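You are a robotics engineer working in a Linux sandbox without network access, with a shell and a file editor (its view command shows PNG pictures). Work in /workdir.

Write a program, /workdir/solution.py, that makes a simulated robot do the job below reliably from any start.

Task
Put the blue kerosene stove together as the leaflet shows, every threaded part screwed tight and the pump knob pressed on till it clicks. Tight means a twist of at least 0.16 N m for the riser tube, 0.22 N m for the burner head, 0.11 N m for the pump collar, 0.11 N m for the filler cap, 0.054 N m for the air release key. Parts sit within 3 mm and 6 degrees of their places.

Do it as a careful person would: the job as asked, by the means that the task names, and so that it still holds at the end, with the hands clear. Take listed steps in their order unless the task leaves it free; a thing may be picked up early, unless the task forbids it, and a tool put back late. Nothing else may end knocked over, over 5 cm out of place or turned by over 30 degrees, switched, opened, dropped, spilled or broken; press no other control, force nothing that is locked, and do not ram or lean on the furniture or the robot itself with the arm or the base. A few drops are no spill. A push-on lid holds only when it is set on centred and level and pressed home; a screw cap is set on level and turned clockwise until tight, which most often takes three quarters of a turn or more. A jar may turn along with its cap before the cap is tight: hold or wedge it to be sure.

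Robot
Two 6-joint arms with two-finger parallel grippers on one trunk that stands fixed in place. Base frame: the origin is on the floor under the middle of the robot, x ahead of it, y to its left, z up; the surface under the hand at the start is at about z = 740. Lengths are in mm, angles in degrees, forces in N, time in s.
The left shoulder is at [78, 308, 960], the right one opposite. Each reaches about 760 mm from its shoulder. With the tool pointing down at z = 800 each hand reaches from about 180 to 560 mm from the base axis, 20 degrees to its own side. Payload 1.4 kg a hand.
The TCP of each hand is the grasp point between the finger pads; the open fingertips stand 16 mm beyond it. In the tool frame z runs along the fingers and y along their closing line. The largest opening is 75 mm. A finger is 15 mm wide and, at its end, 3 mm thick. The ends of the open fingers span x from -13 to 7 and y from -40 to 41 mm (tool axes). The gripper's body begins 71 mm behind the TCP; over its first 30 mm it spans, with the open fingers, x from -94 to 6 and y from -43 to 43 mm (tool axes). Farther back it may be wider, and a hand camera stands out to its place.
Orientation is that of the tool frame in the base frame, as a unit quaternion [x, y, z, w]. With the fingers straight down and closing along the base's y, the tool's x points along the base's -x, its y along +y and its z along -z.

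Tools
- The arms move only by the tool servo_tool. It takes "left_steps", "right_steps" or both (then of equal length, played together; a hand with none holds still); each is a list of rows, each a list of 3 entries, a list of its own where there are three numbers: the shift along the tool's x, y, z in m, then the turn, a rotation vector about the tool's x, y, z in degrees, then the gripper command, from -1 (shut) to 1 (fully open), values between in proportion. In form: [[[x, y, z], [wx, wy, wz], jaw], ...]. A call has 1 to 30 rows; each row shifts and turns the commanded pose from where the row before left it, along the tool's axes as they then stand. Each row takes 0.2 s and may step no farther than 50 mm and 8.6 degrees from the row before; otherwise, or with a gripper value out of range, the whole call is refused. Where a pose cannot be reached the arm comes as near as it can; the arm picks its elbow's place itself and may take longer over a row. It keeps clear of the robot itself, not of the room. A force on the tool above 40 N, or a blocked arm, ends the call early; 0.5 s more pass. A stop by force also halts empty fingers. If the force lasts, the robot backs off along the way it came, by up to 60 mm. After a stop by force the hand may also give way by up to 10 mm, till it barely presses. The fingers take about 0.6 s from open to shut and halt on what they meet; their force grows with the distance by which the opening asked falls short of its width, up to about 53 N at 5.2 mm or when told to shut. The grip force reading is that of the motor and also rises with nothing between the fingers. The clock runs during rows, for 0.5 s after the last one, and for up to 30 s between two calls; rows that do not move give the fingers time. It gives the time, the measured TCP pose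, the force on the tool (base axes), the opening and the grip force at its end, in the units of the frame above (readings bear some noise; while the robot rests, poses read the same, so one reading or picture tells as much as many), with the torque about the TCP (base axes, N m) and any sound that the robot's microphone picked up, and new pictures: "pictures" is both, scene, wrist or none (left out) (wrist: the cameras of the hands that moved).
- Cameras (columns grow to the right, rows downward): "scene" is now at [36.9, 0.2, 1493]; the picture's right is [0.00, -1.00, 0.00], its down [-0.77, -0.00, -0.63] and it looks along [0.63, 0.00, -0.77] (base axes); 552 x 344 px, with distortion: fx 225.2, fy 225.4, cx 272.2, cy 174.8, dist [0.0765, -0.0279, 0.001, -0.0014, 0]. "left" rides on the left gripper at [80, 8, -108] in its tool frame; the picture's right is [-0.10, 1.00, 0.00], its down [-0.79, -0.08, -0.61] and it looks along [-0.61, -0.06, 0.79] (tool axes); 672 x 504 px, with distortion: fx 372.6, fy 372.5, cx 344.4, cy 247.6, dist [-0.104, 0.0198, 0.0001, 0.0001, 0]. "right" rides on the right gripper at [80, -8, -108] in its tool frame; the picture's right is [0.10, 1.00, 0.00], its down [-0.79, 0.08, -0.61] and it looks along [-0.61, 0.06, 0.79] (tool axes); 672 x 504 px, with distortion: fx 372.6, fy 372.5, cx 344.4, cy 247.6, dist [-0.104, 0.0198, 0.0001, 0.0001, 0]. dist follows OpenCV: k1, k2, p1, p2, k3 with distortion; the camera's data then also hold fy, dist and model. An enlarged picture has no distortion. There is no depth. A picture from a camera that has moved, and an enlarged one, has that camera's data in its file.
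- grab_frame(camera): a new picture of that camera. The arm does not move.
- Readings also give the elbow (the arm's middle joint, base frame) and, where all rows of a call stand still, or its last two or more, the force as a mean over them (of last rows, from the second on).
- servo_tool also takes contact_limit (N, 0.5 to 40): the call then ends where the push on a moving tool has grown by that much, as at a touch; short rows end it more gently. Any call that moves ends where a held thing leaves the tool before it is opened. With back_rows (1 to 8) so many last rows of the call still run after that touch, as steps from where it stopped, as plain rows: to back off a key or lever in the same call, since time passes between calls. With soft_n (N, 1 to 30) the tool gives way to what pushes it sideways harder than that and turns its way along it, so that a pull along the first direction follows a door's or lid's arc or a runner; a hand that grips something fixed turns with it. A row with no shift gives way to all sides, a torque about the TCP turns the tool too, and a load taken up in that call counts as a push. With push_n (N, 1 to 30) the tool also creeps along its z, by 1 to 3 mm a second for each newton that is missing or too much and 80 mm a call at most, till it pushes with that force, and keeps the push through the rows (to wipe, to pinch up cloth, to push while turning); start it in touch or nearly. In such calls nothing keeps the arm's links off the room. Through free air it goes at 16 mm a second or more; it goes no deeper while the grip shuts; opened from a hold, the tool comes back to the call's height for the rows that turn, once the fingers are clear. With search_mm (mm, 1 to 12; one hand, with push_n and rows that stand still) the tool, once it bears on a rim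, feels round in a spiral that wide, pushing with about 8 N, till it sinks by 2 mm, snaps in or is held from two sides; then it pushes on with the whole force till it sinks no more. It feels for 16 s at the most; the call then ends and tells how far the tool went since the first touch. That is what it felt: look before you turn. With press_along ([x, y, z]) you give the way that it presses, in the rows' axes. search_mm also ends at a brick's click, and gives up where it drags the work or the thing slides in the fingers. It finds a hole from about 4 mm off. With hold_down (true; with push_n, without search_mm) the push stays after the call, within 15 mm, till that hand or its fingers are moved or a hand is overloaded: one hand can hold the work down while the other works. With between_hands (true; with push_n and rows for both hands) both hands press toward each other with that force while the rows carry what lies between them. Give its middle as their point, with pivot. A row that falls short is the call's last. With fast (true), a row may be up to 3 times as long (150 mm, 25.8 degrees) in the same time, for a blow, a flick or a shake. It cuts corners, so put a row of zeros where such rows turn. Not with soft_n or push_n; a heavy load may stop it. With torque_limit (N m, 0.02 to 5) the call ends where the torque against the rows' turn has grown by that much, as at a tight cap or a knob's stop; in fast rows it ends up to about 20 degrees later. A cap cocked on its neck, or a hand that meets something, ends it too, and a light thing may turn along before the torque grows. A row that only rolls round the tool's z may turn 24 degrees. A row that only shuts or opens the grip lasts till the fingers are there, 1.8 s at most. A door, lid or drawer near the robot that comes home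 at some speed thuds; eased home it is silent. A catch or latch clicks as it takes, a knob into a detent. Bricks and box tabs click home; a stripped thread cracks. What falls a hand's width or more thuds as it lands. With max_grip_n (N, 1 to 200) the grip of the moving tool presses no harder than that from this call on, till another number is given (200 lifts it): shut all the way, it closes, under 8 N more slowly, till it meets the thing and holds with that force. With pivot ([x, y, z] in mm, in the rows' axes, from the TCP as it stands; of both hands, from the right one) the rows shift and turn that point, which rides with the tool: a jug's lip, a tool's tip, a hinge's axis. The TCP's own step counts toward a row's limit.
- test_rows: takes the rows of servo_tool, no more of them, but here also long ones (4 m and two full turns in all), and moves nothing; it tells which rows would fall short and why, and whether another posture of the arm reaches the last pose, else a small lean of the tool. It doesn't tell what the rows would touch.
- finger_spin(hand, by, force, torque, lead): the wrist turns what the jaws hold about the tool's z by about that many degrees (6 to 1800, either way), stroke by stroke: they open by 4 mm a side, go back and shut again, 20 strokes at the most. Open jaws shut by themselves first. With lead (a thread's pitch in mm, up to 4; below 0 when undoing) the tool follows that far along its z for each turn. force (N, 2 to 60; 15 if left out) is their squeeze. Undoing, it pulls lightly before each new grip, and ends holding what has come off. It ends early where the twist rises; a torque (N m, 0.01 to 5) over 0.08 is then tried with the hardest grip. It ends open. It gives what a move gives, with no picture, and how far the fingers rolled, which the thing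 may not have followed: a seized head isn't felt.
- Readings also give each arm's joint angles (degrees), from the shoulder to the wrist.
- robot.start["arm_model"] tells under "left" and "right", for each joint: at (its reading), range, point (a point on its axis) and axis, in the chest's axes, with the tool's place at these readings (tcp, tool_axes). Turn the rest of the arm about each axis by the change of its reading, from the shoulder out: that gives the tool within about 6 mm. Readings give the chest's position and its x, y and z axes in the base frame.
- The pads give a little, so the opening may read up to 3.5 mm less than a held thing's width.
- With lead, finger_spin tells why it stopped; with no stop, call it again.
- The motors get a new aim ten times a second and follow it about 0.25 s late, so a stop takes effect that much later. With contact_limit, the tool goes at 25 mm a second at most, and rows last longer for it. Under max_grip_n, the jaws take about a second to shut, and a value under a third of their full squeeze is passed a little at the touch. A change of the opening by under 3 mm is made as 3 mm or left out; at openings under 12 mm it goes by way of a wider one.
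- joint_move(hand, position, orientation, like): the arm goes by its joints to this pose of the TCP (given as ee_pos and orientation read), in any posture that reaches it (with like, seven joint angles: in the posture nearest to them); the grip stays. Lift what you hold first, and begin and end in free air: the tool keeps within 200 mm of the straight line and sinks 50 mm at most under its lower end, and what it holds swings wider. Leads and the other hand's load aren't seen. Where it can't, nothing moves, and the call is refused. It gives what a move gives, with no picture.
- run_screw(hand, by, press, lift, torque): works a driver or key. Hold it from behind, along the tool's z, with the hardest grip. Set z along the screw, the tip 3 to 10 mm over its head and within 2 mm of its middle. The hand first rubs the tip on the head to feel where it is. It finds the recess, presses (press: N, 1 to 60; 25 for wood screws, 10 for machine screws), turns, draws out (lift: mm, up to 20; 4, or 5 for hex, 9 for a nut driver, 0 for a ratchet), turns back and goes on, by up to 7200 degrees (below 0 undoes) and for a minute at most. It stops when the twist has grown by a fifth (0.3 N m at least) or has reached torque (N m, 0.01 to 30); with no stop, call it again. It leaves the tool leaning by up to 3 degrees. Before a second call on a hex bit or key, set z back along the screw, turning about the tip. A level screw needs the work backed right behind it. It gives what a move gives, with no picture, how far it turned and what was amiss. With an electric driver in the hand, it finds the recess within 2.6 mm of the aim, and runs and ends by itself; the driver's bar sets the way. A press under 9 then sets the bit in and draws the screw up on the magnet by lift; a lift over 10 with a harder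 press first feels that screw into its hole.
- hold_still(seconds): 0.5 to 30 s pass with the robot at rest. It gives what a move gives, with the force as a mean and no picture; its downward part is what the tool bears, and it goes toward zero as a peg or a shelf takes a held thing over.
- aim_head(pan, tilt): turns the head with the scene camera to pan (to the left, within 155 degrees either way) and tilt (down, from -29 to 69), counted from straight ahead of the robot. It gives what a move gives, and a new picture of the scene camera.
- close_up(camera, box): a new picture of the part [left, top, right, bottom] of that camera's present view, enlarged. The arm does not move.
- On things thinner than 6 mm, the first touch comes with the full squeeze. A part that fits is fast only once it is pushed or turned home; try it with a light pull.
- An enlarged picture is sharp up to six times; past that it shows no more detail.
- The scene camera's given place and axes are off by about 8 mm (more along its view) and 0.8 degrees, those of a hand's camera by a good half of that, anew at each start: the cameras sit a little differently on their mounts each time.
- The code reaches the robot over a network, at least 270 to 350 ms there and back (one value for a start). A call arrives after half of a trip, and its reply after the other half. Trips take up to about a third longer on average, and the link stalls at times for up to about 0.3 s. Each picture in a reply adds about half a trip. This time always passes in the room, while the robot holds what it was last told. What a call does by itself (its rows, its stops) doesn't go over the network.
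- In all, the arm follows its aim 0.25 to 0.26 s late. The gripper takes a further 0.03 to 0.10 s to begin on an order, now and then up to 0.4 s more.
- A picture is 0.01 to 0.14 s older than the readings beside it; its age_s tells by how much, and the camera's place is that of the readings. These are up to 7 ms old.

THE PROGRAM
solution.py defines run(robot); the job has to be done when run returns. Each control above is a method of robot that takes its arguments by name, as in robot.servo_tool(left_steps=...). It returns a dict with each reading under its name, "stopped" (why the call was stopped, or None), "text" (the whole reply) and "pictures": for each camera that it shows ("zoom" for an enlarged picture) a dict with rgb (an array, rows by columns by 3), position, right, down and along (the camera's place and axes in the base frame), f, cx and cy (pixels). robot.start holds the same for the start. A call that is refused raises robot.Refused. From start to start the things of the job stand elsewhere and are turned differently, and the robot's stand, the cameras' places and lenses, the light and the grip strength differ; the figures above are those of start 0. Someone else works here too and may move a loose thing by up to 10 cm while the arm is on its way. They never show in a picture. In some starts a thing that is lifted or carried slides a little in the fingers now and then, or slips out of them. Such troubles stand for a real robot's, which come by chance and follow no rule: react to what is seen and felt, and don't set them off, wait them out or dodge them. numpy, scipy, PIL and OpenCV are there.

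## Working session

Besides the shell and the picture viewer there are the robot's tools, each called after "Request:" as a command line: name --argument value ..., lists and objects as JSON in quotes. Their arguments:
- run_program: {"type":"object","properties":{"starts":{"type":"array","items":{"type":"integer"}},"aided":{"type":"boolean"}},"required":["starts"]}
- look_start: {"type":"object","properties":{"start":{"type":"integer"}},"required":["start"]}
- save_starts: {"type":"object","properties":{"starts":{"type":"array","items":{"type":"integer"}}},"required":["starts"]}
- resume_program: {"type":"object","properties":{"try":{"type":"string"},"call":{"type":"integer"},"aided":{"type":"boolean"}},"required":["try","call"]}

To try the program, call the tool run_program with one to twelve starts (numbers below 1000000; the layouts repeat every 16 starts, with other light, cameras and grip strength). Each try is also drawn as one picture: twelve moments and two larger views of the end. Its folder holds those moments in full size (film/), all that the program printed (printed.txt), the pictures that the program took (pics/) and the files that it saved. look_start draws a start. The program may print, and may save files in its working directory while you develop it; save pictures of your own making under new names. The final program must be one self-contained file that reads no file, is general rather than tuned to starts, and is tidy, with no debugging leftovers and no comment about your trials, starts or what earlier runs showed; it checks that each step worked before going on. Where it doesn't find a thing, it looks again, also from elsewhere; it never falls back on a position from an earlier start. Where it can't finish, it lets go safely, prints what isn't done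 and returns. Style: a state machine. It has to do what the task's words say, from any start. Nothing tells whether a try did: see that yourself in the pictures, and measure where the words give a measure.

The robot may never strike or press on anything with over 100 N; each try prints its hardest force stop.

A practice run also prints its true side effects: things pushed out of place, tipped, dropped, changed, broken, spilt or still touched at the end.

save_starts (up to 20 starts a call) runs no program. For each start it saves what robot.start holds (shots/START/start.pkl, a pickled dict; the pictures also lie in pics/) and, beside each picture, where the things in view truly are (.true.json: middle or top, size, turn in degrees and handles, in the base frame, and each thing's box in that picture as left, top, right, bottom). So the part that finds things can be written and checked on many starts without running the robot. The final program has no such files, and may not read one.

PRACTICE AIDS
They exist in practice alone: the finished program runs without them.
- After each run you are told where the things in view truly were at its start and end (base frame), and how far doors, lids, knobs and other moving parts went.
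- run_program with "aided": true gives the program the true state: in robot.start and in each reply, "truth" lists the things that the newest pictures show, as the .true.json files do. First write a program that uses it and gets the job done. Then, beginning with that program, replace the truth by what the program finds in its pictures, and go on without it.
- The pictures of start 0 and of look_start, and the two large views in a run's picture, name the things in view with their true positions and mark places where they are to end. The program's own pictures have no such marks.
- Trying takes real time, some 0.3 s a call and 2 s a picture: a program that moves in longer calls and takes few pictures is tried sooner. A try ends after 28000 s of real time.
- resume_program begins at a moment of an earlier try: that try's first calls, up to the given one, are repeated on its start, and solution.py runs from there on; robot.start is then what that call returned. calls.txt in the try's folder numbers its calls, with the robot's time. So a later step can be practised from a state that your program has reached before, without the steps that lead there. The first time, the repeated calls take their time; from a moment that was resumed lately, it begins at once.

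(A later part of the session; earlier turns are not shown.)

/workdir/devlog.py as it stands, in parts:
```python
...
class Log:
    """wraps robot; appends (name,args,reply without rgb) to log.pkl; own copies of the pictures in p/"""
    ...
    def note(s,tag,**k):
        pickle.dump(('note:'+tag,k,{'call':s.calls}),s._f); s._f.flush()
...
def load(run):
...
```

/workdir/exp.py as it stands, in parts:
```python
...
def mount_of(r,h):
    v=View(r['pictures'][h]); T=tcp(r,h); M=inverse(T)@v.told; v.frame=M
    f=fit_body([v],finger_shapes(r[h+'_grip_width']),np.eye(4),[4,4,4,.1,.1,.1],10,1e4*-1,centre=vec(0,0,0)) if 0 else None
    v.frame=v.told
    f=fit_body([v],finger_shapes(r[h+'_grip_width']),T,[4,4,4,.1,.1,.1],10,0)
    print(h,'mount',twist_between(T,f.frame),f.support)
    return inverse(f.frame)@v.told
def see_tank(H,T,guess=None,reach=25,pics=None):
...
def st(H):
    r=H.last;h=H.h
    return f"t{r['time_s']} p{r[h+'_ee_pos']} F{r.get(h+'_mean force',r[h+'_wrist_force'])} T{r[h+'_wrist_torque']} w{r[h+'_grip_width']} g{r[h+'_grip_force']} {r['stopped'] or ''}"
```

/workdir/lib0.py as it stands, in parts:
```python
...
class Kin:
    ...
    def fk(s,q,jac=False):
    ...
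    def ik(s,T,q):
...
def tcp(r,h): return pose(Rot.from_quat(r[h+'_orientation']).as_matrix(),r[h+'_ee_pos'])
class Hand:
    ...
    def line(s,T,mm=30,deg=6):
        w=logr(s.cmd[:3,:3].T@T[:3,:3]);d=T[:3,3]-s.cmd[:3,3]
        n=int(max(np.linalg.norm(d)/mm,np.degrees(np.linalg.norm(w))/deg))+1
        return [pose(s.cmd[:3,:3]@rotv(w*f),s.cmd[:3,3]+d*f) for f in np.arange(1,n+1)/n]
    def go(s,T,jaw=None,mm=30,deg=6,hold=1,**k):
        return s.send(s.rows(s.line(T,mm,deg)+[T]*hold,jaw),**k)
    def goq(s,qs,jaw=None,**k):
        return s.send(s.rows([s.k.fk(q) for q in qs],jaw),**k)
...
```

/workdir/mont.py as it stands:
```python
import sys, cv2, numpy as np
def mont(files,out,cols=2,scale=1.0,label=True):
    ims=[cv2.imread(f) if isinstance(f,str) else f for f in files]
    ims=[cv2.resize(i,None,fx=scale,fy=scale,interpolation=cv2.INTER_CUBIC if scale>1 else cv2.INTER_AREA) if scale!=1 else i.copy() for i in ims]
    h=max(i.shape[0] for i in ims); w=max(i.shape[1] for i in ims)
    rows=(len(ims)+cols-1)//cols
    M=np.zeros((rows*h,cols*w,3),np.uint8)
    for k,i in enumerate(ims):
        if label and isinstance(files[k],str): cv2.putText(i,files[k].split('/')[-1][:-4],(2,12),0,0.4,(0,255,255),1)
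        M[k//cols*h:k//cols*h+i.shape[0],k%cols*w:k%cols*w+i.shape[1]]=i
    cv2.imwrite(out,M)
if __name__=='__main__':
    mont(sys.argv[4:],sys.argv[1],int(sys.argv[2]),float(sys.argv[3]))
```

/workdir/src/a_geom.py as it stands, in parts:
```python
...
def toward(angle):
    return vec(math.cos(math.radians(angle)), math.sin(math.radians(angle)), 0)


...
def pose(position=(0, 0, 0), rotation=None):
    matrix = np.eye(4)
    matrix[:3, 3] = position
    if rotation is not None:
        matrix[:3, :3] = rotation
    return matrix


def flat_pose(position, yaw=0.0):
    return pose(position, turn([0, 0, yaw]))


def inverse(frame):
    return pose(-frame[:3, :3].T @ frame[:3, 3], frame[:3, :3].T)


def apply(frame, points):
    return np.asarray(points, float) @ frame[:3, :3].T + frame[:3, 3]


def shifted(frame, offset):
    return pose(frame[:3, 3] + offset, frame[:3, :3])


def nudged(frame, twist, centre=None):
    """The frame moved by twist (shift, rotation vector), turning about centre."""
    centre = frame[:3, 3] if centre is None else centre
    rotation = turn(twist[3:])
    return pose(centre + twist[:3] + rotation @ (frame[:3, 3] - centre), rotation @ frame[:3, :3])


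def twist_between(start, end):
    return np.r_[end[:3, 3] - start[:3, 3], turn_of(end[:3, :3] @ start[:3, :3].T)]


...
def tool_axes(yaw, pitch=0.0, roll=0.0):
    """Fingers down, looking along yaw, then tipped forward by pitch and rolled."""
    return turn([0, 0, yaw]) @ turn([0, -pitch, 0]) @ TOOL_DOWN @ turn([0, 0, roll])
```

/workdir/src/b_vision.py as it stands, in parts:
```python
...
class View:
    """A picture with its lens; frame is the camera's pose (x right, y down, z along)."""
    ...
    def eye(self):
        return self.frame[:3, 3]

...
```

```bash
cd /workdir
cat > solution.py <<'EOF'
import sys; sys.path.insert(0,'/workdir')
from exp import *
import pickle
def run(robot):
    robot=Log(robot); S0=pickle.load(open('/workdir/shots/0/start.pkl','rb'))
    print([k for k in robot.start])
    L=Hand(robot,'left',S0);R=Hand(robot,'right',S0)
    rng=np.random.default_rng(0)
    T=flat_pose(vec(382,41,740)-68.3*toward(-70),-70)
    for H,sg in((L,1),(R,-1)):
        H.M=mount_of(S0,H.h); H.last=robot.hold_still(seconds=0.5)
        P=pose([300,sg*200,960],tool_axes(0))
        H.last=robot.joint_move(hand=H.h,position=list(P[:3,3]),orientation=list(Rotation.from_matrix(P[:3,:3]).as_quat()))
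        H.cmd=P;H.qc=H.k.ik(P,H.q()); print(st(H),H.qc-H.q())
        H.go(P,1,hold=4); print(st(H),H.qc-H.q())
        n=0
        while n<36:
            C=apply(T,[rng.uniform(0,150),rng.uniform(-40,40),0]); yaw=-sg*45+rng.uniform(-115,115); pitch=rng.choice([0,0,0,20,35])
            Rg=tool_axes(yaw,pitch); p=C-toward(yaw)*(rng.uniform(-10,60)+pitch*4); p[2]=rng.uniform(900,960)
            G=pose(p,Rg); q=H.k.ik(G,np.array([45,20,90,70,90,0.]))
            if q is None or p[1]*sg>190 or p[0]<200 or (np.minimum(q-H.k.rng[:,0],H.k.rng[:,1]-q)<4).any() or q[2]<30: continue
            for rep in range(2):
                if rep: q=np.clip(q+rng.choice([-1,1],6)*vec(1.5,1.5,1.5,4,4,4)*rng.uniform(0.6,1,6),H.k.rng[:,0]+1,H.k.rng[:,1]-1)
                q0=H.qc; k=int(np.abs(q-q0).max()/4)+2
                H.goq([q0+(q-q0)*f for f in np.arange(1,k+1)/k]+[q]*3)
                true,f,pic=see_tank(H,T,reach=20)
                robot.note('obs',h=H.h,qc=H.qc,q=H.q(),q0=q0,true=true,read=tcp(H.last,H.h),sup=f.support,info=f.information,centre=f.centre,F=H.last[H.h+'_mean force'],Tq=H.last[H.h+'_wrist_torque'],told=View(pic).told,M=H.M,file=pic['file'])
                n+=1
        q=H.k.ik(pose([230,sg*450,1000],tool_axes(0)),H.qc);q0=H.qc
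        H.go(shifted(H.cmd,[0,0,30]));q0=H.qc;H.goq([q0+(q-q0)*f for f in np.arange(1,31)/30])
EOF
```

```text
(no output)
```

Request:
resume_program --try "runs/007_start0" --call 25

```text
start 0: the program ran to its end; ended at 401 s after 164 calls; force stops 0; side effects: none; picture: runs/008_start0/film.png
truly, at the start (base frame, mm): stove tank middle [518.0, 37.0, 801.0], turned -97.0 degrees; priming cup middle [452.0, -246.0, 746.0], turned -87.0 degrees; inner burner cap middle [618.0, -169.0, 749.0], turned -102.0 degrees; outer burner cap middle [583.0, -254.0, 754.0], turned -79.0 degrees; stove leg middle [402.0, 407.0, 827.0], turned -170.0 degrees; stove leg middle [411.0, 358.0, 827.0], turned -170.0 degrees; stove leg middle [419.0, 309.0, 827.0], turned -170.0 degrees; pot ring middle [617.0, 382.0, 750.0], turned -77.0 degrees; pump plunger middle [413.0, 257.0, 800.0], turned -80.0 degrees; riser tube middle [443.0, -183.0, 769.0], turned -75.0 degrees; burner head middle [435.0, -328.0, 763.0], turned -77.0 degrees; pump collar middle [522.0, -309.0, 747.0], turned -69.0 degrees; pump knob middle [679.0, -345.0, 751.0], turned -121.0 degrees; filler cap middle [401.0, 504.0, 752.0], turned -72.0 degrees; air release key middle [548.0, -362.0, 751.0], turned -83.0 degrees; stove leg rack middle [412.0, 333.0, 759.0], turned -80.0 degrees
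truly, at the end (base frame, mm): stove tank middle [382.0, 41.0, 801.0], turned -70.0 degrees; priming cup middle [452.0, -246.0, 746.0], turned -87.0 degrees; inner burner cap middle [618.0, -169.0, 749.0], turned -102.0 degrees; outer burner cap middle [583.0, -254.0, 754.0], turned -79.0 degrees; stove leg middle [402.0, 407.0, 827.0], turned -170.0 degrees; stove leg middle [411.0, 358.0, 827.0], turned -170.0 degrees; stove leg middle [419.0, 309.0, 827.0], turned -170.0 degrees; pot ring middle [617.0, 382.0, 750.0], turned -77.0 degrees; pump plunger middle [413.0, 257.0, 800.0], turned -80.0 degrees; riser tube middle [443.0, -183.0, 769.0], turned -75.0 degrees; burner head middle [435.0, -328.0, 763.0], turned -77.0 degrees; pump collar middle [522.0, -309.0, 747.0], turned -69.0 degrees; pump knob middle [679.0, -345.0, 751.0], turned -121.0 degrees; filler cap middle [401.0, 504.0, 752.0], turned -72.0 degrees; air release key middle [548.0, -362.0, 751.0], turned -83.0 degrees; stove leg rack middle [412.0, 333.0, 759.0], turned -80.0 degrees
['stopped', 'text', 'time_s', 'left_ee_pos', 'left_orientation', 'left_wrist_force', 'left_mean force', 'left_wrist_torque', 'left_grip_width', 'left_grip_force', 'left_joint angles', 'left_elbow', 'right_ee_pos', 'right_orientation', 'right_wrist_force', 'right_mean force', 'right_wrist_torque', 'right_grip_width', 'right_grip_force', 'right_joint angles', 'right_elbow', "left joints allow a turn about the tool's z of", 'chest position', 'chest axes', 'head pan, tilt', 'pictures', 'arm_model']
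left mount [-1.05 -1.36 -6.23  0.16  0.05 -0.13] 0.4500272235288404
t49.1 p[305.1, 193.9, 951.7] F[-1.2, -0.3, -2.8] T[-0.07, -0.12, 0.06] w37.2 g0.0  [-0.13 -0.9  -0.8   2.26  0.15 -4.25]
t51.1 p[301.0, 198.5, 952.7] F[0.08, -0.26, -2.58] T[-0.05, -0.06, 0.07] w74.9 g0.1  [-0.06 -0.97 -0.68  1.07  0.09 -0.75]
right mount [ 0.11 -2.37 -2.73 -0.01 -0.04  0.05] 0.43931600347646077
t220.8 p[300.0, -202.7, 966.9] F[2.2, -0.4, 2.0] T[-0.02, 0.07, 0.04] w74.9 g0.1  [ 0.06  0.58  1.01 -1.15 -0.14  2.58]
t222.8 p[299.8, -201.2, 966.8] F[0.82, 0.12, 2.8] T[-0.02, 0.12, 0.09] w74.9 g0.0  [ 0.06  0.51  1.03 -1.19 -0.    1.09]
```

```bash
cd /workdir; cat > an1.py <<'EOF'
from dv import *
from lib0 import Kin
import pickle, matplotlib; matplotlib.use('Agg'); import matplotlib.pyplot as plt
S0=pickle.load(open('/workdir/shots/0/start.pkl','rb'))
O=[k for n,k,r in load(8) if n=='note:obs']
fig,ax=plt.subplots(4,6,figsize=(19,11))
for hi,h in enumerate(('left','right')):
    K=Kin(S0,h); o=[x for x in O if x['h']==h]
    D=np.array([x['qc']-x['q'] for x in o]); MV=np.array([x['qc']-x['q0'] for x in o])
    tau=np.array([K.fk(x['q'],True)[1].T@np.r_[np.array(x['F'])/1000,x['Tq']] for x in o])
    print(h,'kp',-(tau*D).sum(0)/(np.radians(D)*D).sum(0), 'support',np.round([x['sup'] for x in o],2))
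    E=np.array([K.ik(x['true'],x['q'])-x['q'] for x in o])
    TW=np.array([twist_between(x['read'],x['true']) for x in o]); print(TW.mean(0),TW.std(0)); print(E.mean(0),E.std(0))
    TT=np.array([twist_between(x['read']@inverse(o[0]['read'])@o[0]['told'],x['told']) for x in o]); print('told',TT.std(0))
    for j in range(6):
        ax[2*hi,j].plot(np.clip(MV[:,j],-12,12),D[:,j],'.'); ax[2*hi,j].set_title(f'{h} lag j{j} vs move');ax[2*hi,j].grid()
        ax[2*hi+1,j].scatter([x['q'][j] for x in o],E[:,j],c=np.sign(MV[:,j]),cmap='bwr'); ax[2*hi+1,j].set_title('true-read vs q');ax[2*hi+1,j].grid()
plt.tight_layout();plt.savefig('v/a.png',dpi=90)
EOF
python3 an1.py
```

```text
Traceback (most recent call last):
  File "/workdir/an1.py", line 3, in <module>
    import pickle, matplotlib; matplotlib.use('Agg'); import matplotlib.pyplot as plt
    ^^^^^^^^^^^^^^^^^^^^^^^^^
ModuleNotFoundError: No module named 'matplotlib'
```

View /workdir/v/a.png

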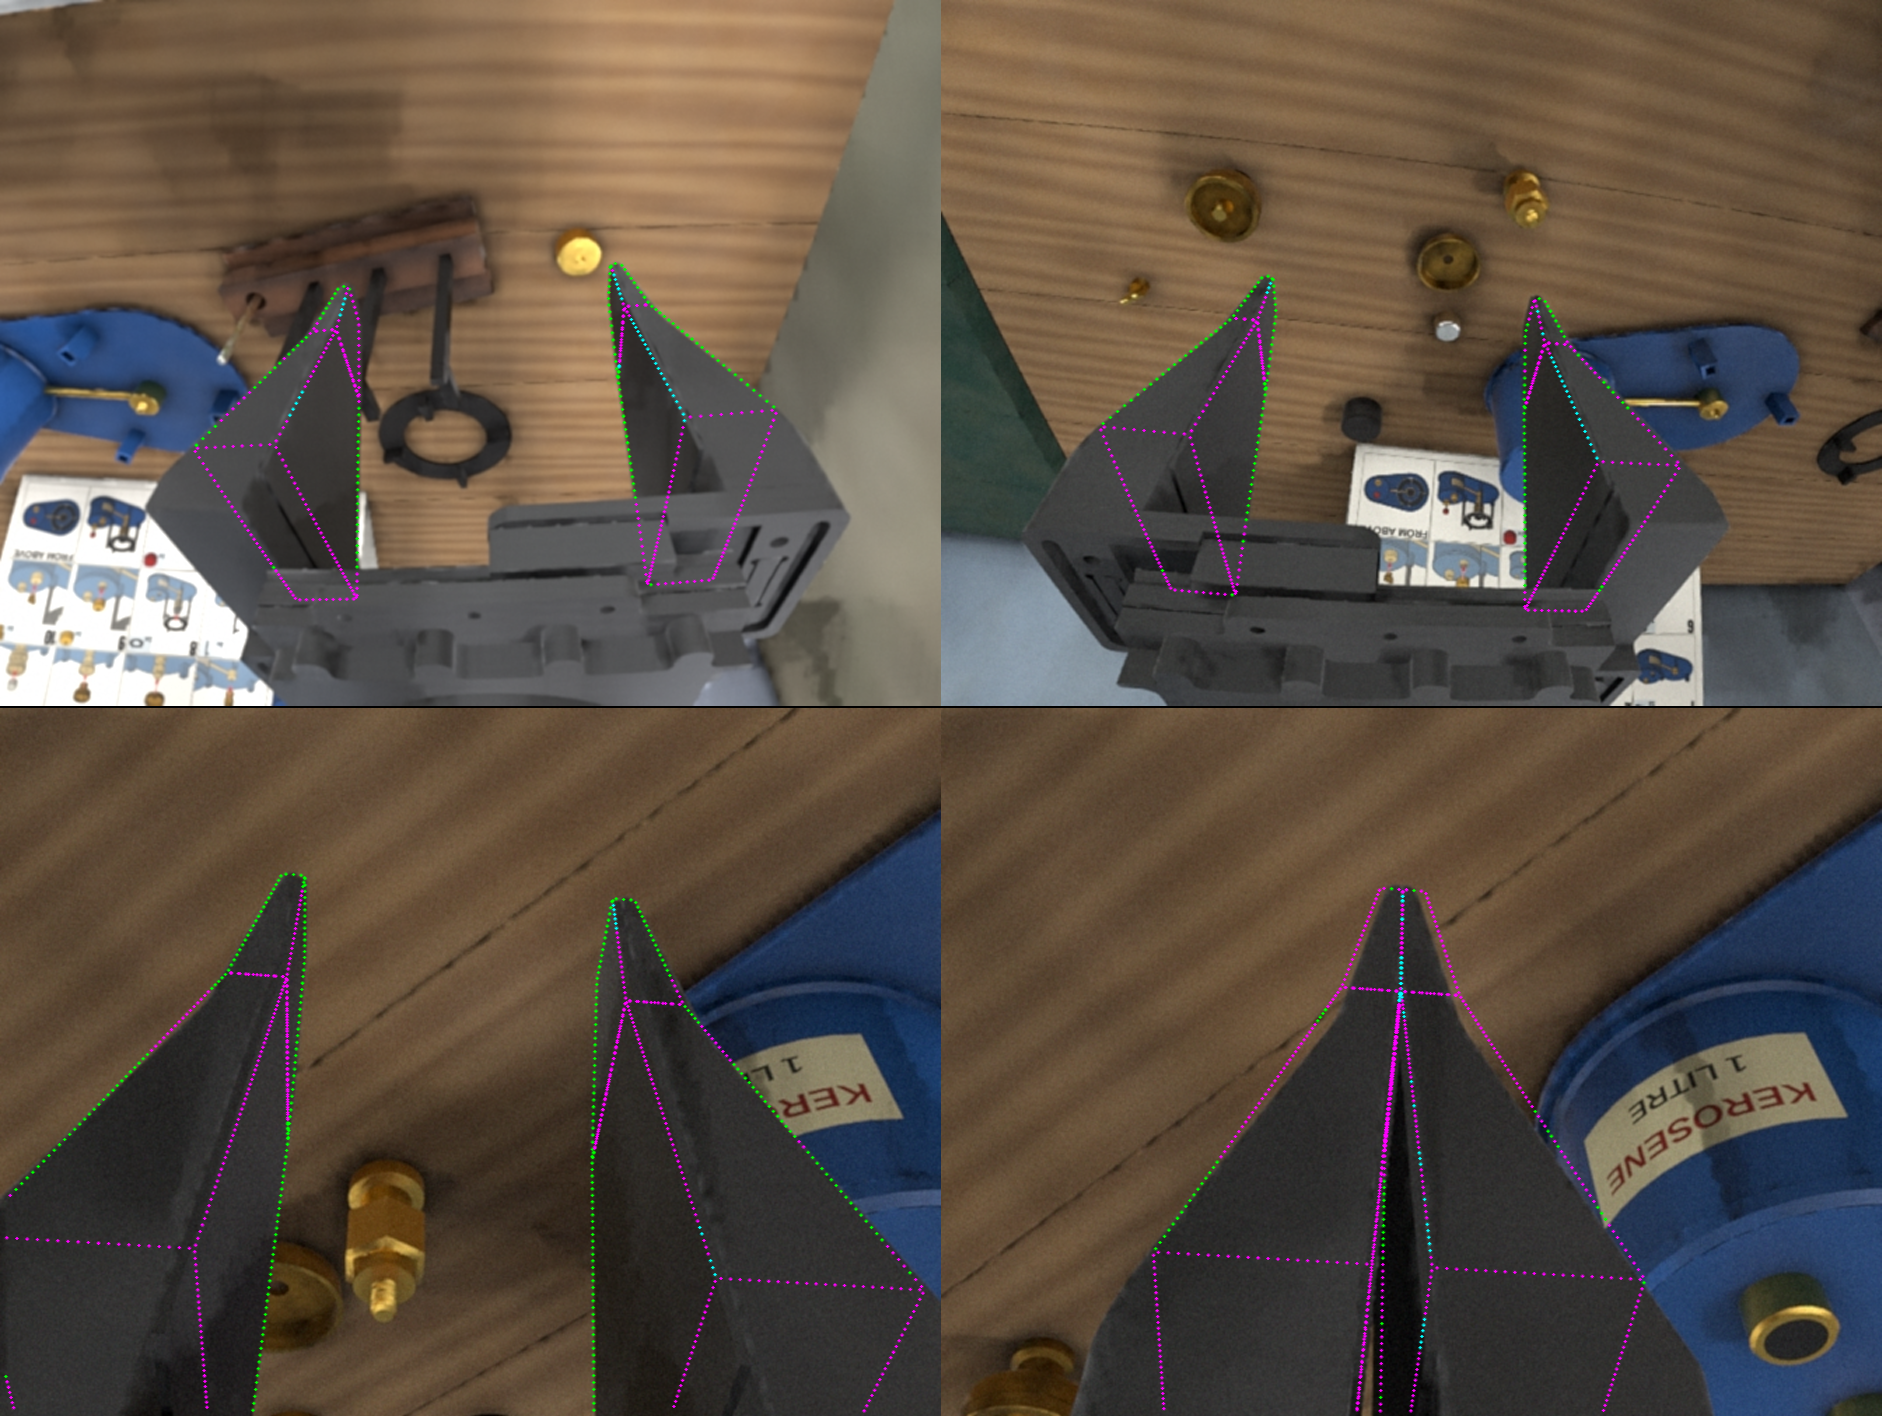

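```bash
cd /workdir; cat >> dv.py <<'EOF'
def plot(x,y,title='',c=None,size=(300,220),line=False):
    W,H=size; im=np.full((H,W,3),255,np.uint8); x=np.asarray(x,float); Y=np.asarray(y,float).reshape(len(x),-1)
    x0,x1,y0,y1=x.min(),x.max(),Y.min(),Y.max(); x1+=1e-9;y1+=1e-9
    f=lambda a,b:(int(40+(a-x0)/(x1-x0)*(W-50)),int(H-20-(b-y0)/(y1-y0)*(H-40)))
    if y0<0<y1: cv2.line(im,f(x0,0),f(x1,0),(200,200,200))
    cols=[(200,0,0),(0,0,220),(0,150,0),(0,0,0),(180,0,180),(0,160,200)]
    for j in range(Y.shape[1]):
        for i in range(len(x)):
            col=cols[j] if c is None else cols[int(c[i]>0)]
            cv2.circle(im,f(x[i],Y[i,j]),2,col,-1)
            if line and i: cv2.line(im,f(x[i-1],Y[i-1,j]),f(x[i],Y[i,j]),col)
    for t,p in((title,(45,12)),(f'{y1:.2f}',(0,24)),(f'{y0:.2f}',(0,H-20)),(f'{x0:.1f}',(35,H-4)),(f'{x1:.1f}',(W-40,H-4))): cv2.putText(im,t,p,0,.38,(0,0,0))
    return im
EOF
cat > an1.py <<'EOF'
from dv import *
from lib0 import Kin
import pickle
S0=pickle.load(open('/workdir/shots/0/start.pkl','rb'))
O=[k for n,k,r in load(8) if n=='note:obs']; ims=[]
for hi,h in enumerate(('left','right')):
    K=Kin(S0,h); o=[x for x in O if x['h']==h]
    D=np.array([x['qc']-x['q'] for x in o]); MV=np.array([x['qc']-x['q0'] for x in o])
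    tau=np.array([K.fk(x['q'],True)[1].T@np.r_[np.array(x['F'])/1000,x['Tq']] for x in o])
    print(h,'kp',-(tau*D).sum(0)/(np.radians(D)*D).sum(0), 'support',np.round([x['sup'] for x in o],2))
    E=np.array([K.ik(x['true'],x['q'])-x['q'] for x in o])
    TW=np.array([twist_between(x['read'],x['true']) for x in o]); print(TW.mean(0),TW.std(0)); print(E.mean(0),E.std(0))
    TT=np.array([twist_between(inverse(o[0]['read'])@o[0]['told'],inverse(x['read'])@x['told']) for x in o]); print('told',TT.std(0))
    ims+=[plot(np.clip(MV[:,j],-12,12),D[:,j],f'{h} lag j{j} vs move') for j in range(6)]
    ims+=[plot([x['q'][j] for x in o],E[:,j],'true-read vs q',MV[:,j]) for j in range(6)]
mont(ims,'v/a.png',6,1)
EOF
python3 an1.py
```

```text
left kp [ 22.8  -31.05  96.3  -47.89   1.7    2.93] support [0.84 0.84 0.83 0.84 0.74 0.74 0.81 0.83 0.84 0.84 0.71 0.7  0.84 0.8  0.83 0.85 0.86 0.87 0.85 0.84 0.81 0.83 0.78 0.78 0.86 0.84 0.84 0.85 0.82 0.83 0.81 0.81 0.84
 0.83 0.83 0.84]
[-1.32 -2.98  1.83 -1.42 -1.67  2.68] [1.77 2.8  0.98 0.7  0.55 0.27]
[ 0.48 -2.09  2.67 -2.6   0.38  3.27] [0.52 0.77 1.39 1.15 0.36 0.57]
told [0.63 0.36 0.2  0.05 0.05 0.05]
right kp [ 20.6  -29.82 105.99 -11.47   2.08   1.  ] support [0.77 0.77 0.82 0.83 0.26 0.24 0.51 0.44 0.77 0.77 0.22 0.15 0.68 0.74 0.24 0.29 0.84 0.84 0.85 0.84 0.79 0.77 0.83 0.84 0.82 0.83 0.24 0.25 0.34 0.29 0.81 0.8  0.76
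 0.73 0.84 0.83]
[-1.74  3.44  2.1   4.96 -0.51 -1.42] [ 5.86 10.34  3.98  2.88  1.33  0.88]
[-0.73 -3.52  5.   -5.15 -3.02  1.1 ] [2.17 3.73 6.47 4.85 2.67 2.18]
told [0.59 1.07 0.38 0.05 0.05 0.06]
```

View /workdir/v/a.png

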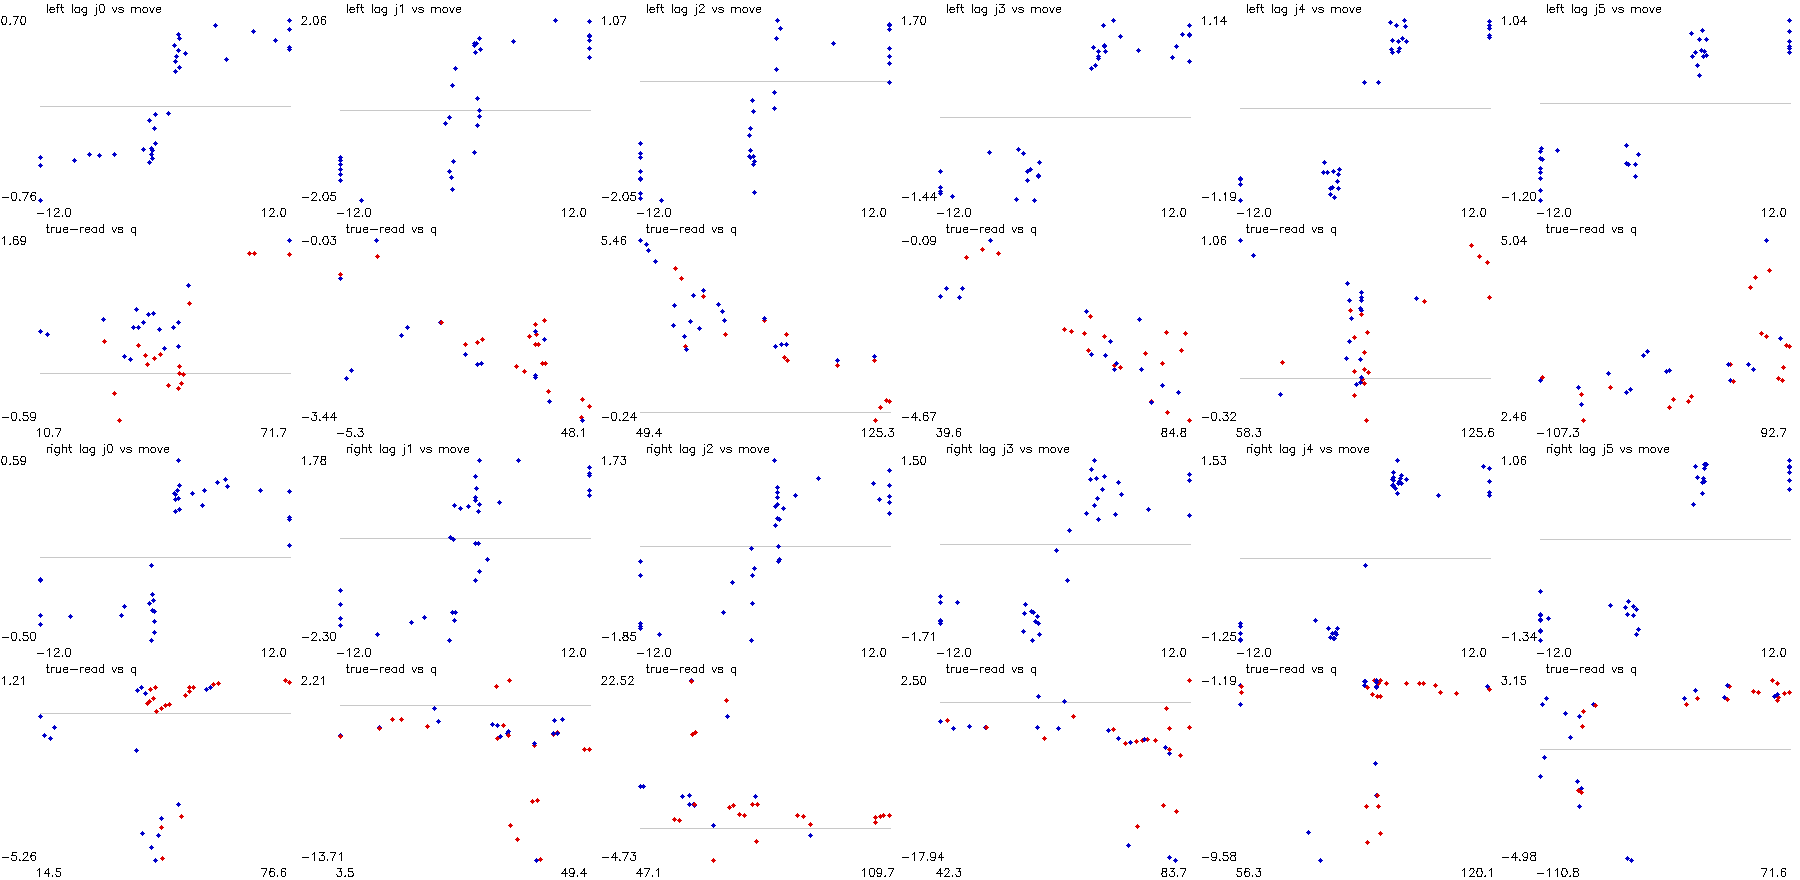

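```bash
cd /workdir; cat > an2.py <<'EOF'
from dv import *
from lib0 import Kin,J
from scipy.optimize import least_squares
import pickle
S0=pickle.load(open('/workdir/shots/0/start.pkl','rb'))
O=[];last=None
for n,k,r in load(8):
    if 'left_joint angles' in r: last=r
    if n=='note:obs': k['qr']=np.array(last[k['h']+'_joint angles'])[J]; O.append(k)
C=vec(382,41,740)
def grav(K,q):
    # crude gravity torques from point masses at elbow, wrist, hand
    T,Jm=K.fk(q,True); a=Jm[3:].T; t=np.zeros(6)
    r=np.radians; up=264*math.sin(r(q[1])); fo=252*math.sin(r(q[1]+q[2]-13.8))
    h=(T[:3,:3]@[-44,0,-120]+T[:3,3]); P=T[:3,3]-np.cross(Jm[:3].T,a)*0
    for j in range(1,6): t[j]=1.2*(Jm[2,j]+np.cross(a[j],h-T[:3,3])[2])
    t[1]+=1.3*-(up+fo*0.6)-1.0*up*0.7; t[2]+=-1.3*fo*0.6
    return t*9.8e-3
for h in('left','right'):
    K=Kin(S0,h); o=[x for x in O if x['h']==h and x['sup']>0.7]
    print(h,len(o),'q(ik)-q(read)',np.mean([x['q']-x['qr'] for x in o],0),np.std([x['q']-x['qr'] for x in o],0))
    for x in o: x['g']=grav(K,x['q']); x['s']=np.tanh((x['qc']-x['q'])/0.3)
    blocks=dict(off=(6,3),tool=(6,3),tank=(6,2),grav=(6,.3),back=(6,.5),gain=(6,.03),ecc=(12,1),base=(6,2))
    for use in(['off'],['off','tool'],['off','tool','back'],['off','tool','grav'],['off','tool','grav','back'],['off','tool','base','back'],['off','tool','back','gain'],['off','tool','back','grav','ecc']):
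        use=['tank']+use
        def unpack(v):
            d={k:np.zeros(n) for k,(n,s) in blocks.items()};i=0
            for k in use: d[k]=v[i:i+blocks[k][0]]*blocks[k][1];i+=blocks[k][0]
            return d
        def res(v,raw=False):
            d=unpack(v);out=[]
            for x in o:
                q=x['q']; qq=q+d['off']+d['grav']*x['g']+d['back']*x['s']+d['gain']*(q-[45,20,90,70,90,0])+d['ecc'][:6]*np.sin(np.radians(q))+d['ecc'][6:]*np.cos(np.radians(q))
                T=nudged(K.fk(qq)@nudged(np.eye(4),d['tool']),d['base'],vec(0,0,900))
                out.append(twist_between(T,nudged(x['true'],d['tank']*[1,1,.05,.02,.02,.3],C)))
            out=np.array(out)
            return out if raw else np.r_[(out/[.3,.3,.3,.1,.1,.1]).ravel(),v]
        s=least_squares(res,np.zeros(sum(blocks[k][0] for k in use)))
        print(use[1:],res(s.x,True).std(0))
        if len(use)>=5 or len(use)==3: print('     ',{k:list(np.round(v,2).tolist()) for k,v in unpack(s.x).items() if k in use})
EOF
OMP_NUM_THREADS=1 python3 an2.py
```

```text
left 36 q(ik)-q(read) [-0.03 -0.    0.02 -0.04 -0.01 -0.04] [0.05 0.06 0.1  0.08 0.05 0.07]
['off'] [1.17 1.38 0.54 0.25 0.34 0.22]
['off', 'tool'] [0.89 1.15 0.55 0.27 0.19 0.22]
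      {'off': [0.03, -0.31, -0.06, -1.74, 0.21, 1.21], 'tool': [1.24, -0.67, 0.25, 0.29, -0.15, -0.69], 'tank': [6.26, -3.19, -1.1, -6.46, 0.02, -3.1]}
['off', 'tool', 'back'] [0.41 0.7  0.51 0.22 0.15 0.13]
['off', 'tool', 'grav'] [0.76 1.14 0.46 0.24 0.15 0.22]
['off', 'tool', 'grav', 'back'] [0.31 0.65 0.46 0.19 0.13 0.12]
      {'off': [0.03, -0.42, 0.38, -1.37, 0.17, 1.15], 'tool': [0.99, -0.52, 1.14, 0.28, -0.2, -0.75], 'tank': [6.22, -3.17, 0.52, -3.6, 5.76, -3.07], 'grav': [-0.0, -0.03, 0.19, -1.03, -0.25, 0.0], 'back': [-0.22, -0.02, 0.0, -0.08, -0.15, -0.08]}
['off', 'tool', 'base', 'back'] [0.43 0.7  0.46 0.22 0.15 0.13]
      {'off': [1.03, -0.02, -0.1, -1.86, 0.08, 1.23], 'tool': [0.9, -0.67, 0.23, 0.32, -0.17, -0.72], 'tank': [0.46, 0.47, -0.02, -0.02, -0.02, -1.3], 'back': [-0.23, -0.02, -0.01, -0.11, -0.14, -0.09], 'base': [-0.46, -0.47, 0.37, 0.17, -0.19, 1.52]}
['off', 'tool', 'back', 'gain'] [0.4  0.62 0.46 0.18 0.14 0.13]
      {'off': [0.02, -0.24, -0.21, -1.59, 0.17, 1.21], 'tool': [0.87, -0.59, 0.08, 0.3, -0.21, -0.76], 'tank': [5.64, -2.82, 1.08, -3.11, 7.38, -2.89], 'back': [-0.22, -0.01, 0.02, -0.07, -0.15, -0.07], 'gain': [-0.0, -0.0, -0.01, -0.02, -0.0, -0.0]}
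['off', 'tool', 'back', 'grav', 'ecc'] [0.35 0.54 0.45 0.16 0.13 0.12]
      {'off': [0.72, -3.22, 1.96, -2.65, 1.18, 1.22], 'tool': [0.87, -0.56, 0.63, 0.28, -0.22, -0.78], 'tank': [5.59, -2.61, 0.82, -2.83, 6.66, -3.08], 'grav': [-0.0, -0.19, 0.25, -0.55, -0.02, -0.0], 'back': [-0.22, -0.02, 0.01, -0.08, -0.15, -0.09], 'ecc': [-0.5, -0.86, -1.06, 0.73, -1.03, -0.03, -0.5, 1.89, 0.43, 1.3, 0.33, -0.18]}
right 23 q(ik)-q(read) [ 0.    0.04 -0.03  0.02 -0.01 -0.  ] [0.05 0.07 0.1  0.08 0.07 0.06]
['off'] [1.33 1.03 0.55 0.16 0.28 0.15]
['off', 'tool'] [0.61 0.72 0.62 0.15 0.27 0.16]
      {'off': [0.36, -0.39, 0.15, -3.25, -1.76, 0.78], 'tool': [1.63, 0.09, -0.88, 0.0, -0.14, 0.71], 'tank': [6.16, 5.36, -1.94, 9.69, -5.71, 1.92]}
['off', 'tool', 'back'] [0.47 0.37 0.46 0.15 0.25 0.1 ]
['off', 'tool', 'grav'] [0.51 0.64 0.37 0.14 0.21 0.16]
['off', 'tool', 'grav', 'back'] [0.38 0.39 0.35 0.13 0.19 0.1 ]
      {'off': [0.35, -1.28, 0.36, -3.2, -1.75, 0.73], 'tool': [1.29, 0.14, -0.9, -0.03, -0.21, 0.61], 'tank': [5.2, 4.12, -0.27, 6.42, 0.79, 2.28], 'grav': [0.0, -0.08, -0.0, -0.6, -1.29, 0.0], 'back': [-0.17, -0.06, -0.08, -0.05, -0.14, -0.07]}
['off', 'tool', 'base', 'back'] [0.46 0.35 0.46 0.12 0.16 0.1 ]
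      {'off': [1.6, -1.09, 0.98, -4.23, -1.86, 0.63], 'tool': [1.33, 0.05, -1.12, -0.07, -0.26, 0.6], 'tank': [0.44, 0.13, -0.12, 0.05, -0.32, 0.42], 'back': [-0.17, -0.05, -0.1, -0.08, -0.16, -0.08], 'base': [-0.44, -0.13, 2.49, -0.97, 0.64, -1.93]}
['off', 'tool', 'back', 'gain'] [0.42 0.34 0.38 0.15 0.15 0.11]
      {'off': [0.35, -0.76, 0.3, -2.97, -1.73, 0.7], 'tool': [1.35, 0.12, -0.25, -0.04, -0.25, 0.61], 'tank': [4.83, 3.68, -0.08, 5.12, 1.96, 2.37], 'back': [-0.16, -0.08, -0.09, -0.06, -0.13, -0.06], 'gain': [-0.0, 0.01, -0.0, -0.01, -0.02, -0.0]}
['off', 'tool', 'back', 'grav', 'ecc'] [0.35 0.35 0.32 0.14 0.15 0.1 ]
      {'off': [-0.38, -3.74, 0.25, -2.55, -2.44, 0.67], 'tool': [1.26, 0.08, 0.09, -0.05, -0.26, 0.61], 'tank': [5.04, 3.89, -0.15, 3.86, 0.91, 2.5], 'grav': [0.0, -0.27, -0.15, 0.03, -0.03, 0.0], 'back': [-0.17, -0.08, -0.08, -0.06, -0.13, -0.06], 'ecc': [0.56, -0.73, -0.89, -0.5, 0.77, -0.02, 0.53, 1.29, -0.08, 0.53, 1.08, 0.06]}
```

```bash
cd /workdir
cat > solution.py <<'EOF'
import sys; sys.path.insert(0,'/workdir')
from exp import *
import pickle
def run(robot):
    robot=Log(robot); S0=pickle.load(open('/workdir/shots/0/start.pkl','rb'))
    H=Hand(robot,'left',S0)
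    T=flat_pose(vec(382,41,740)-68.3*toward(-70),-70)
    H.M=mount_of(S0,H.h)
    P=pose([340,120,860],tool_axes(-45))
    H.last=robot.joint_move(hand=H.h,position=list(P[:3,3]+[0,0,30]),orientation=list(Rotation.from_matrix(P[:3,:3]).as_quat()))
    H.cmd=shifted(P,[0,0,30]);H.qc=H.k.ik(P,H.q()); H.go(P,1,hold=4); q0=H.qc.copy()
    amp=vec(1.2,2.5,-2.5,2.2,2.2,2.0)
    wave=np.r_[np.linspace(0,1,7)[1:],np.linspace(1,-1,21)[1:],np.linspace(-1,1,21)[1:],np.linspace(1,0,6)[1:],0,0]
    for a in wave:
        H.goq([q0+amp*a]*2)
        true,f,pic=see_tank(H,T,reach=15)
        robot.note('obs',h=H.h,qc=H.qc,q=H.q(),true=true,sup=f.support,F=H.last[H.h+'_wrist_force'],Tq=H.last[H.h+'_wrist_torque'])
    # decaying dither
    rng=np.random.default_rng(1)
    for i in range(12):
        q=q0+rng.uniform(-1,1,6)*amp
        H.goq([q]*3); e0=H.q()-q
        w=vec(.5,1.5,1.3,1.1,1,.8); n=(12,24)[i%2]; per=(1,2,3)[i%3]
        H.goq([q+w*(-1)**(k//per)*(2.5-2.0*k/n) for k in range(n)]+[q]*2)
        print(n,per,e0,H.q()-q,H.last['left_ee_pos']-H.cmd[:3,3])
EOF
cat > an3.py <<'EOF'
from dv import *
from lib0 import Kin
import pickle
S0=pickle.load(open('/workdir/shots/0/start.pkl','rb'));K=Kin(S0,'left')
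o=[k for n,k,r in load(9) if n=='note:obs']
QC=np.array([x['qc'] for x in o]);Q=np.array([x['q'] for x in o]);QT=np.array([K.ik(x['true'],x['q']) for x in o])
tau=np.array([K.fk(x['q'],True)[1].T@np.r_[np.array(x['F'])/1000,x['Tq']] for x in o])
mont([plot(QC[:,j],Q[:,j],'read vs cmd',line=True) for j in range(6)]+[plot(Q[:,j],(QT-Q)[:,j],'true-read vs read',line=True) for j in range(6)]+[plot((QC-Q)[:,j],tau[:,j],'tau vs lag',line=True) for j in range(6)],'v/a.png',6,1)
EOF
```

```text
(no output)
```

Request:
resume_program --try "runs/007_start0" --call 25

```text
start 0: the program crashed; ended at 156 s after 110 calls; force stops 0; side effects: none; picture: runs/009_start0/film.png
truly, at the start (base frame, mm): stove tank middle [518.0, 37.0, 801.0], turned -97.0 degrees; priming cup middle [452.0, -246.0, 746.0], turned -87.0 degrees; inner burner cap middle [618.0, -169.0, 749.0], turned -102.0 degrees; outer burner cap middle [583.0, -254.0, 754.0], turned -79.0 degrees; stove leg middle [402.0, 407.0, 827.0], turned -170.0 degrees; stove leg middle [411.0, 358.0, 827.0], turned -170.0 degrees; stove leg middle [419.0, 309.0, 827.0], turned -170.0 degrees; pot ring middle [617.0, 382.0, 750.0], turned -77.0 degrees; pump plunger middle [413.0, 257.0, 800.0], turned -80.0 degrees; riser tube middle [443.0, -183.0, 769.0], turned -75.0 degrees; burner head middle [435.0, -328.0, 763.0], turned -77.0 degrees; pump collar middle [522.0, -309.0, 747.0], turned -69.0 degrees; pump knob middle [679.0, -345.0, 751.0], turned -121.0 degrees; filler cap middle [401.0, 504.0, 752.0], turned -72.0 degrees; air release key middle [548.0, -362.0, 751.0], turned -83.0 degrees; stove leg rack middle [412.0, 333.0, 759.0], turned -80.0 degrees
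truly, at the end (base frame, mm): stove tank middle [382.0, 41.0, 801.0], turned -70.0 degrees; priming cup middle [452.0, -246.0, 746.0], turned -87.0 degrees; inner burner cap middle [618.0, -169.0, 749.0], turned -102.0 degrees; outer burner cap middle [583.0, -254.0, 754.0], turned -79.0 degrees; stove leg middle [411.0, 358.0, 827.0], turned -170.0 degrees; stove leg middle [419.0, 309.0, 827.0], turned -170.0 degrees; pot ring middle [617.0, 382.0, 750.0], turned -77.0 degrees; pump plunger middle [413.0, 257.0, 800.0], turned -80.0 degrees; riser tube middle [443.0, -183.0, 769.0], turned -75.0 degrees; burner head middle [435.0, -328.0, 763.0], turned -77.0 degrees; pump collar middle [522.0, -309.0, 747.0], turned -69.0 degrees; pump knob middle [679.0, -345.0, 751.0], turned -121.0 degrees; air release key middle [548.0, -362.0, 751.0], turned -83.0 degrees; stove leg rack middle [412.0, 333.0, 759.0], turned -80.0 degrees
left mount [-1.05 -1.36 -6.23  0.16  0.05 -0.13] 0.4500272235288404
Traceback (most recent call last):
  File "solution.py", line 24, in run
    H.goq([q+w*(-1)**(k//per)*(2.5-2.0*k/n) for k in range(n)]+[q]*2)
    ~~~~~^^^^^^^^^^^^^^^^^^^^^^^^^^^^^^^^^^^^^^^^^^^^^^^^^^^^^^^^^^^^
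  File "/workdir/lib0.py", line 68, in goq
    return s.send(s.rows([s.k.fk(q) for q in qs],jaw),**k)
           ~~~~~~^^^^^^^^^^^^^^^^^^^^^^^^^^^^^^^^^^^^^^^^^
  File "/workdir/lib0.py", line 56, in send
    s.last=s.r.servo_tool(**{s.h+'_steps':rows[i:i+30]},**k)
           ~~~~~~~~~~~~~~^^^^^^^^^^^^^^^^^^^^^^^^^^^^^^^^^^^
  File "/workdir/devlog.py", line 22, in g
    r=f(**k); s._rec(name,k,r); return r
Refused: row 1 steps farther than a row can; nothing moved
```

```bash
cd /workdir; python3 an3.py
```

```text
(no output)
```

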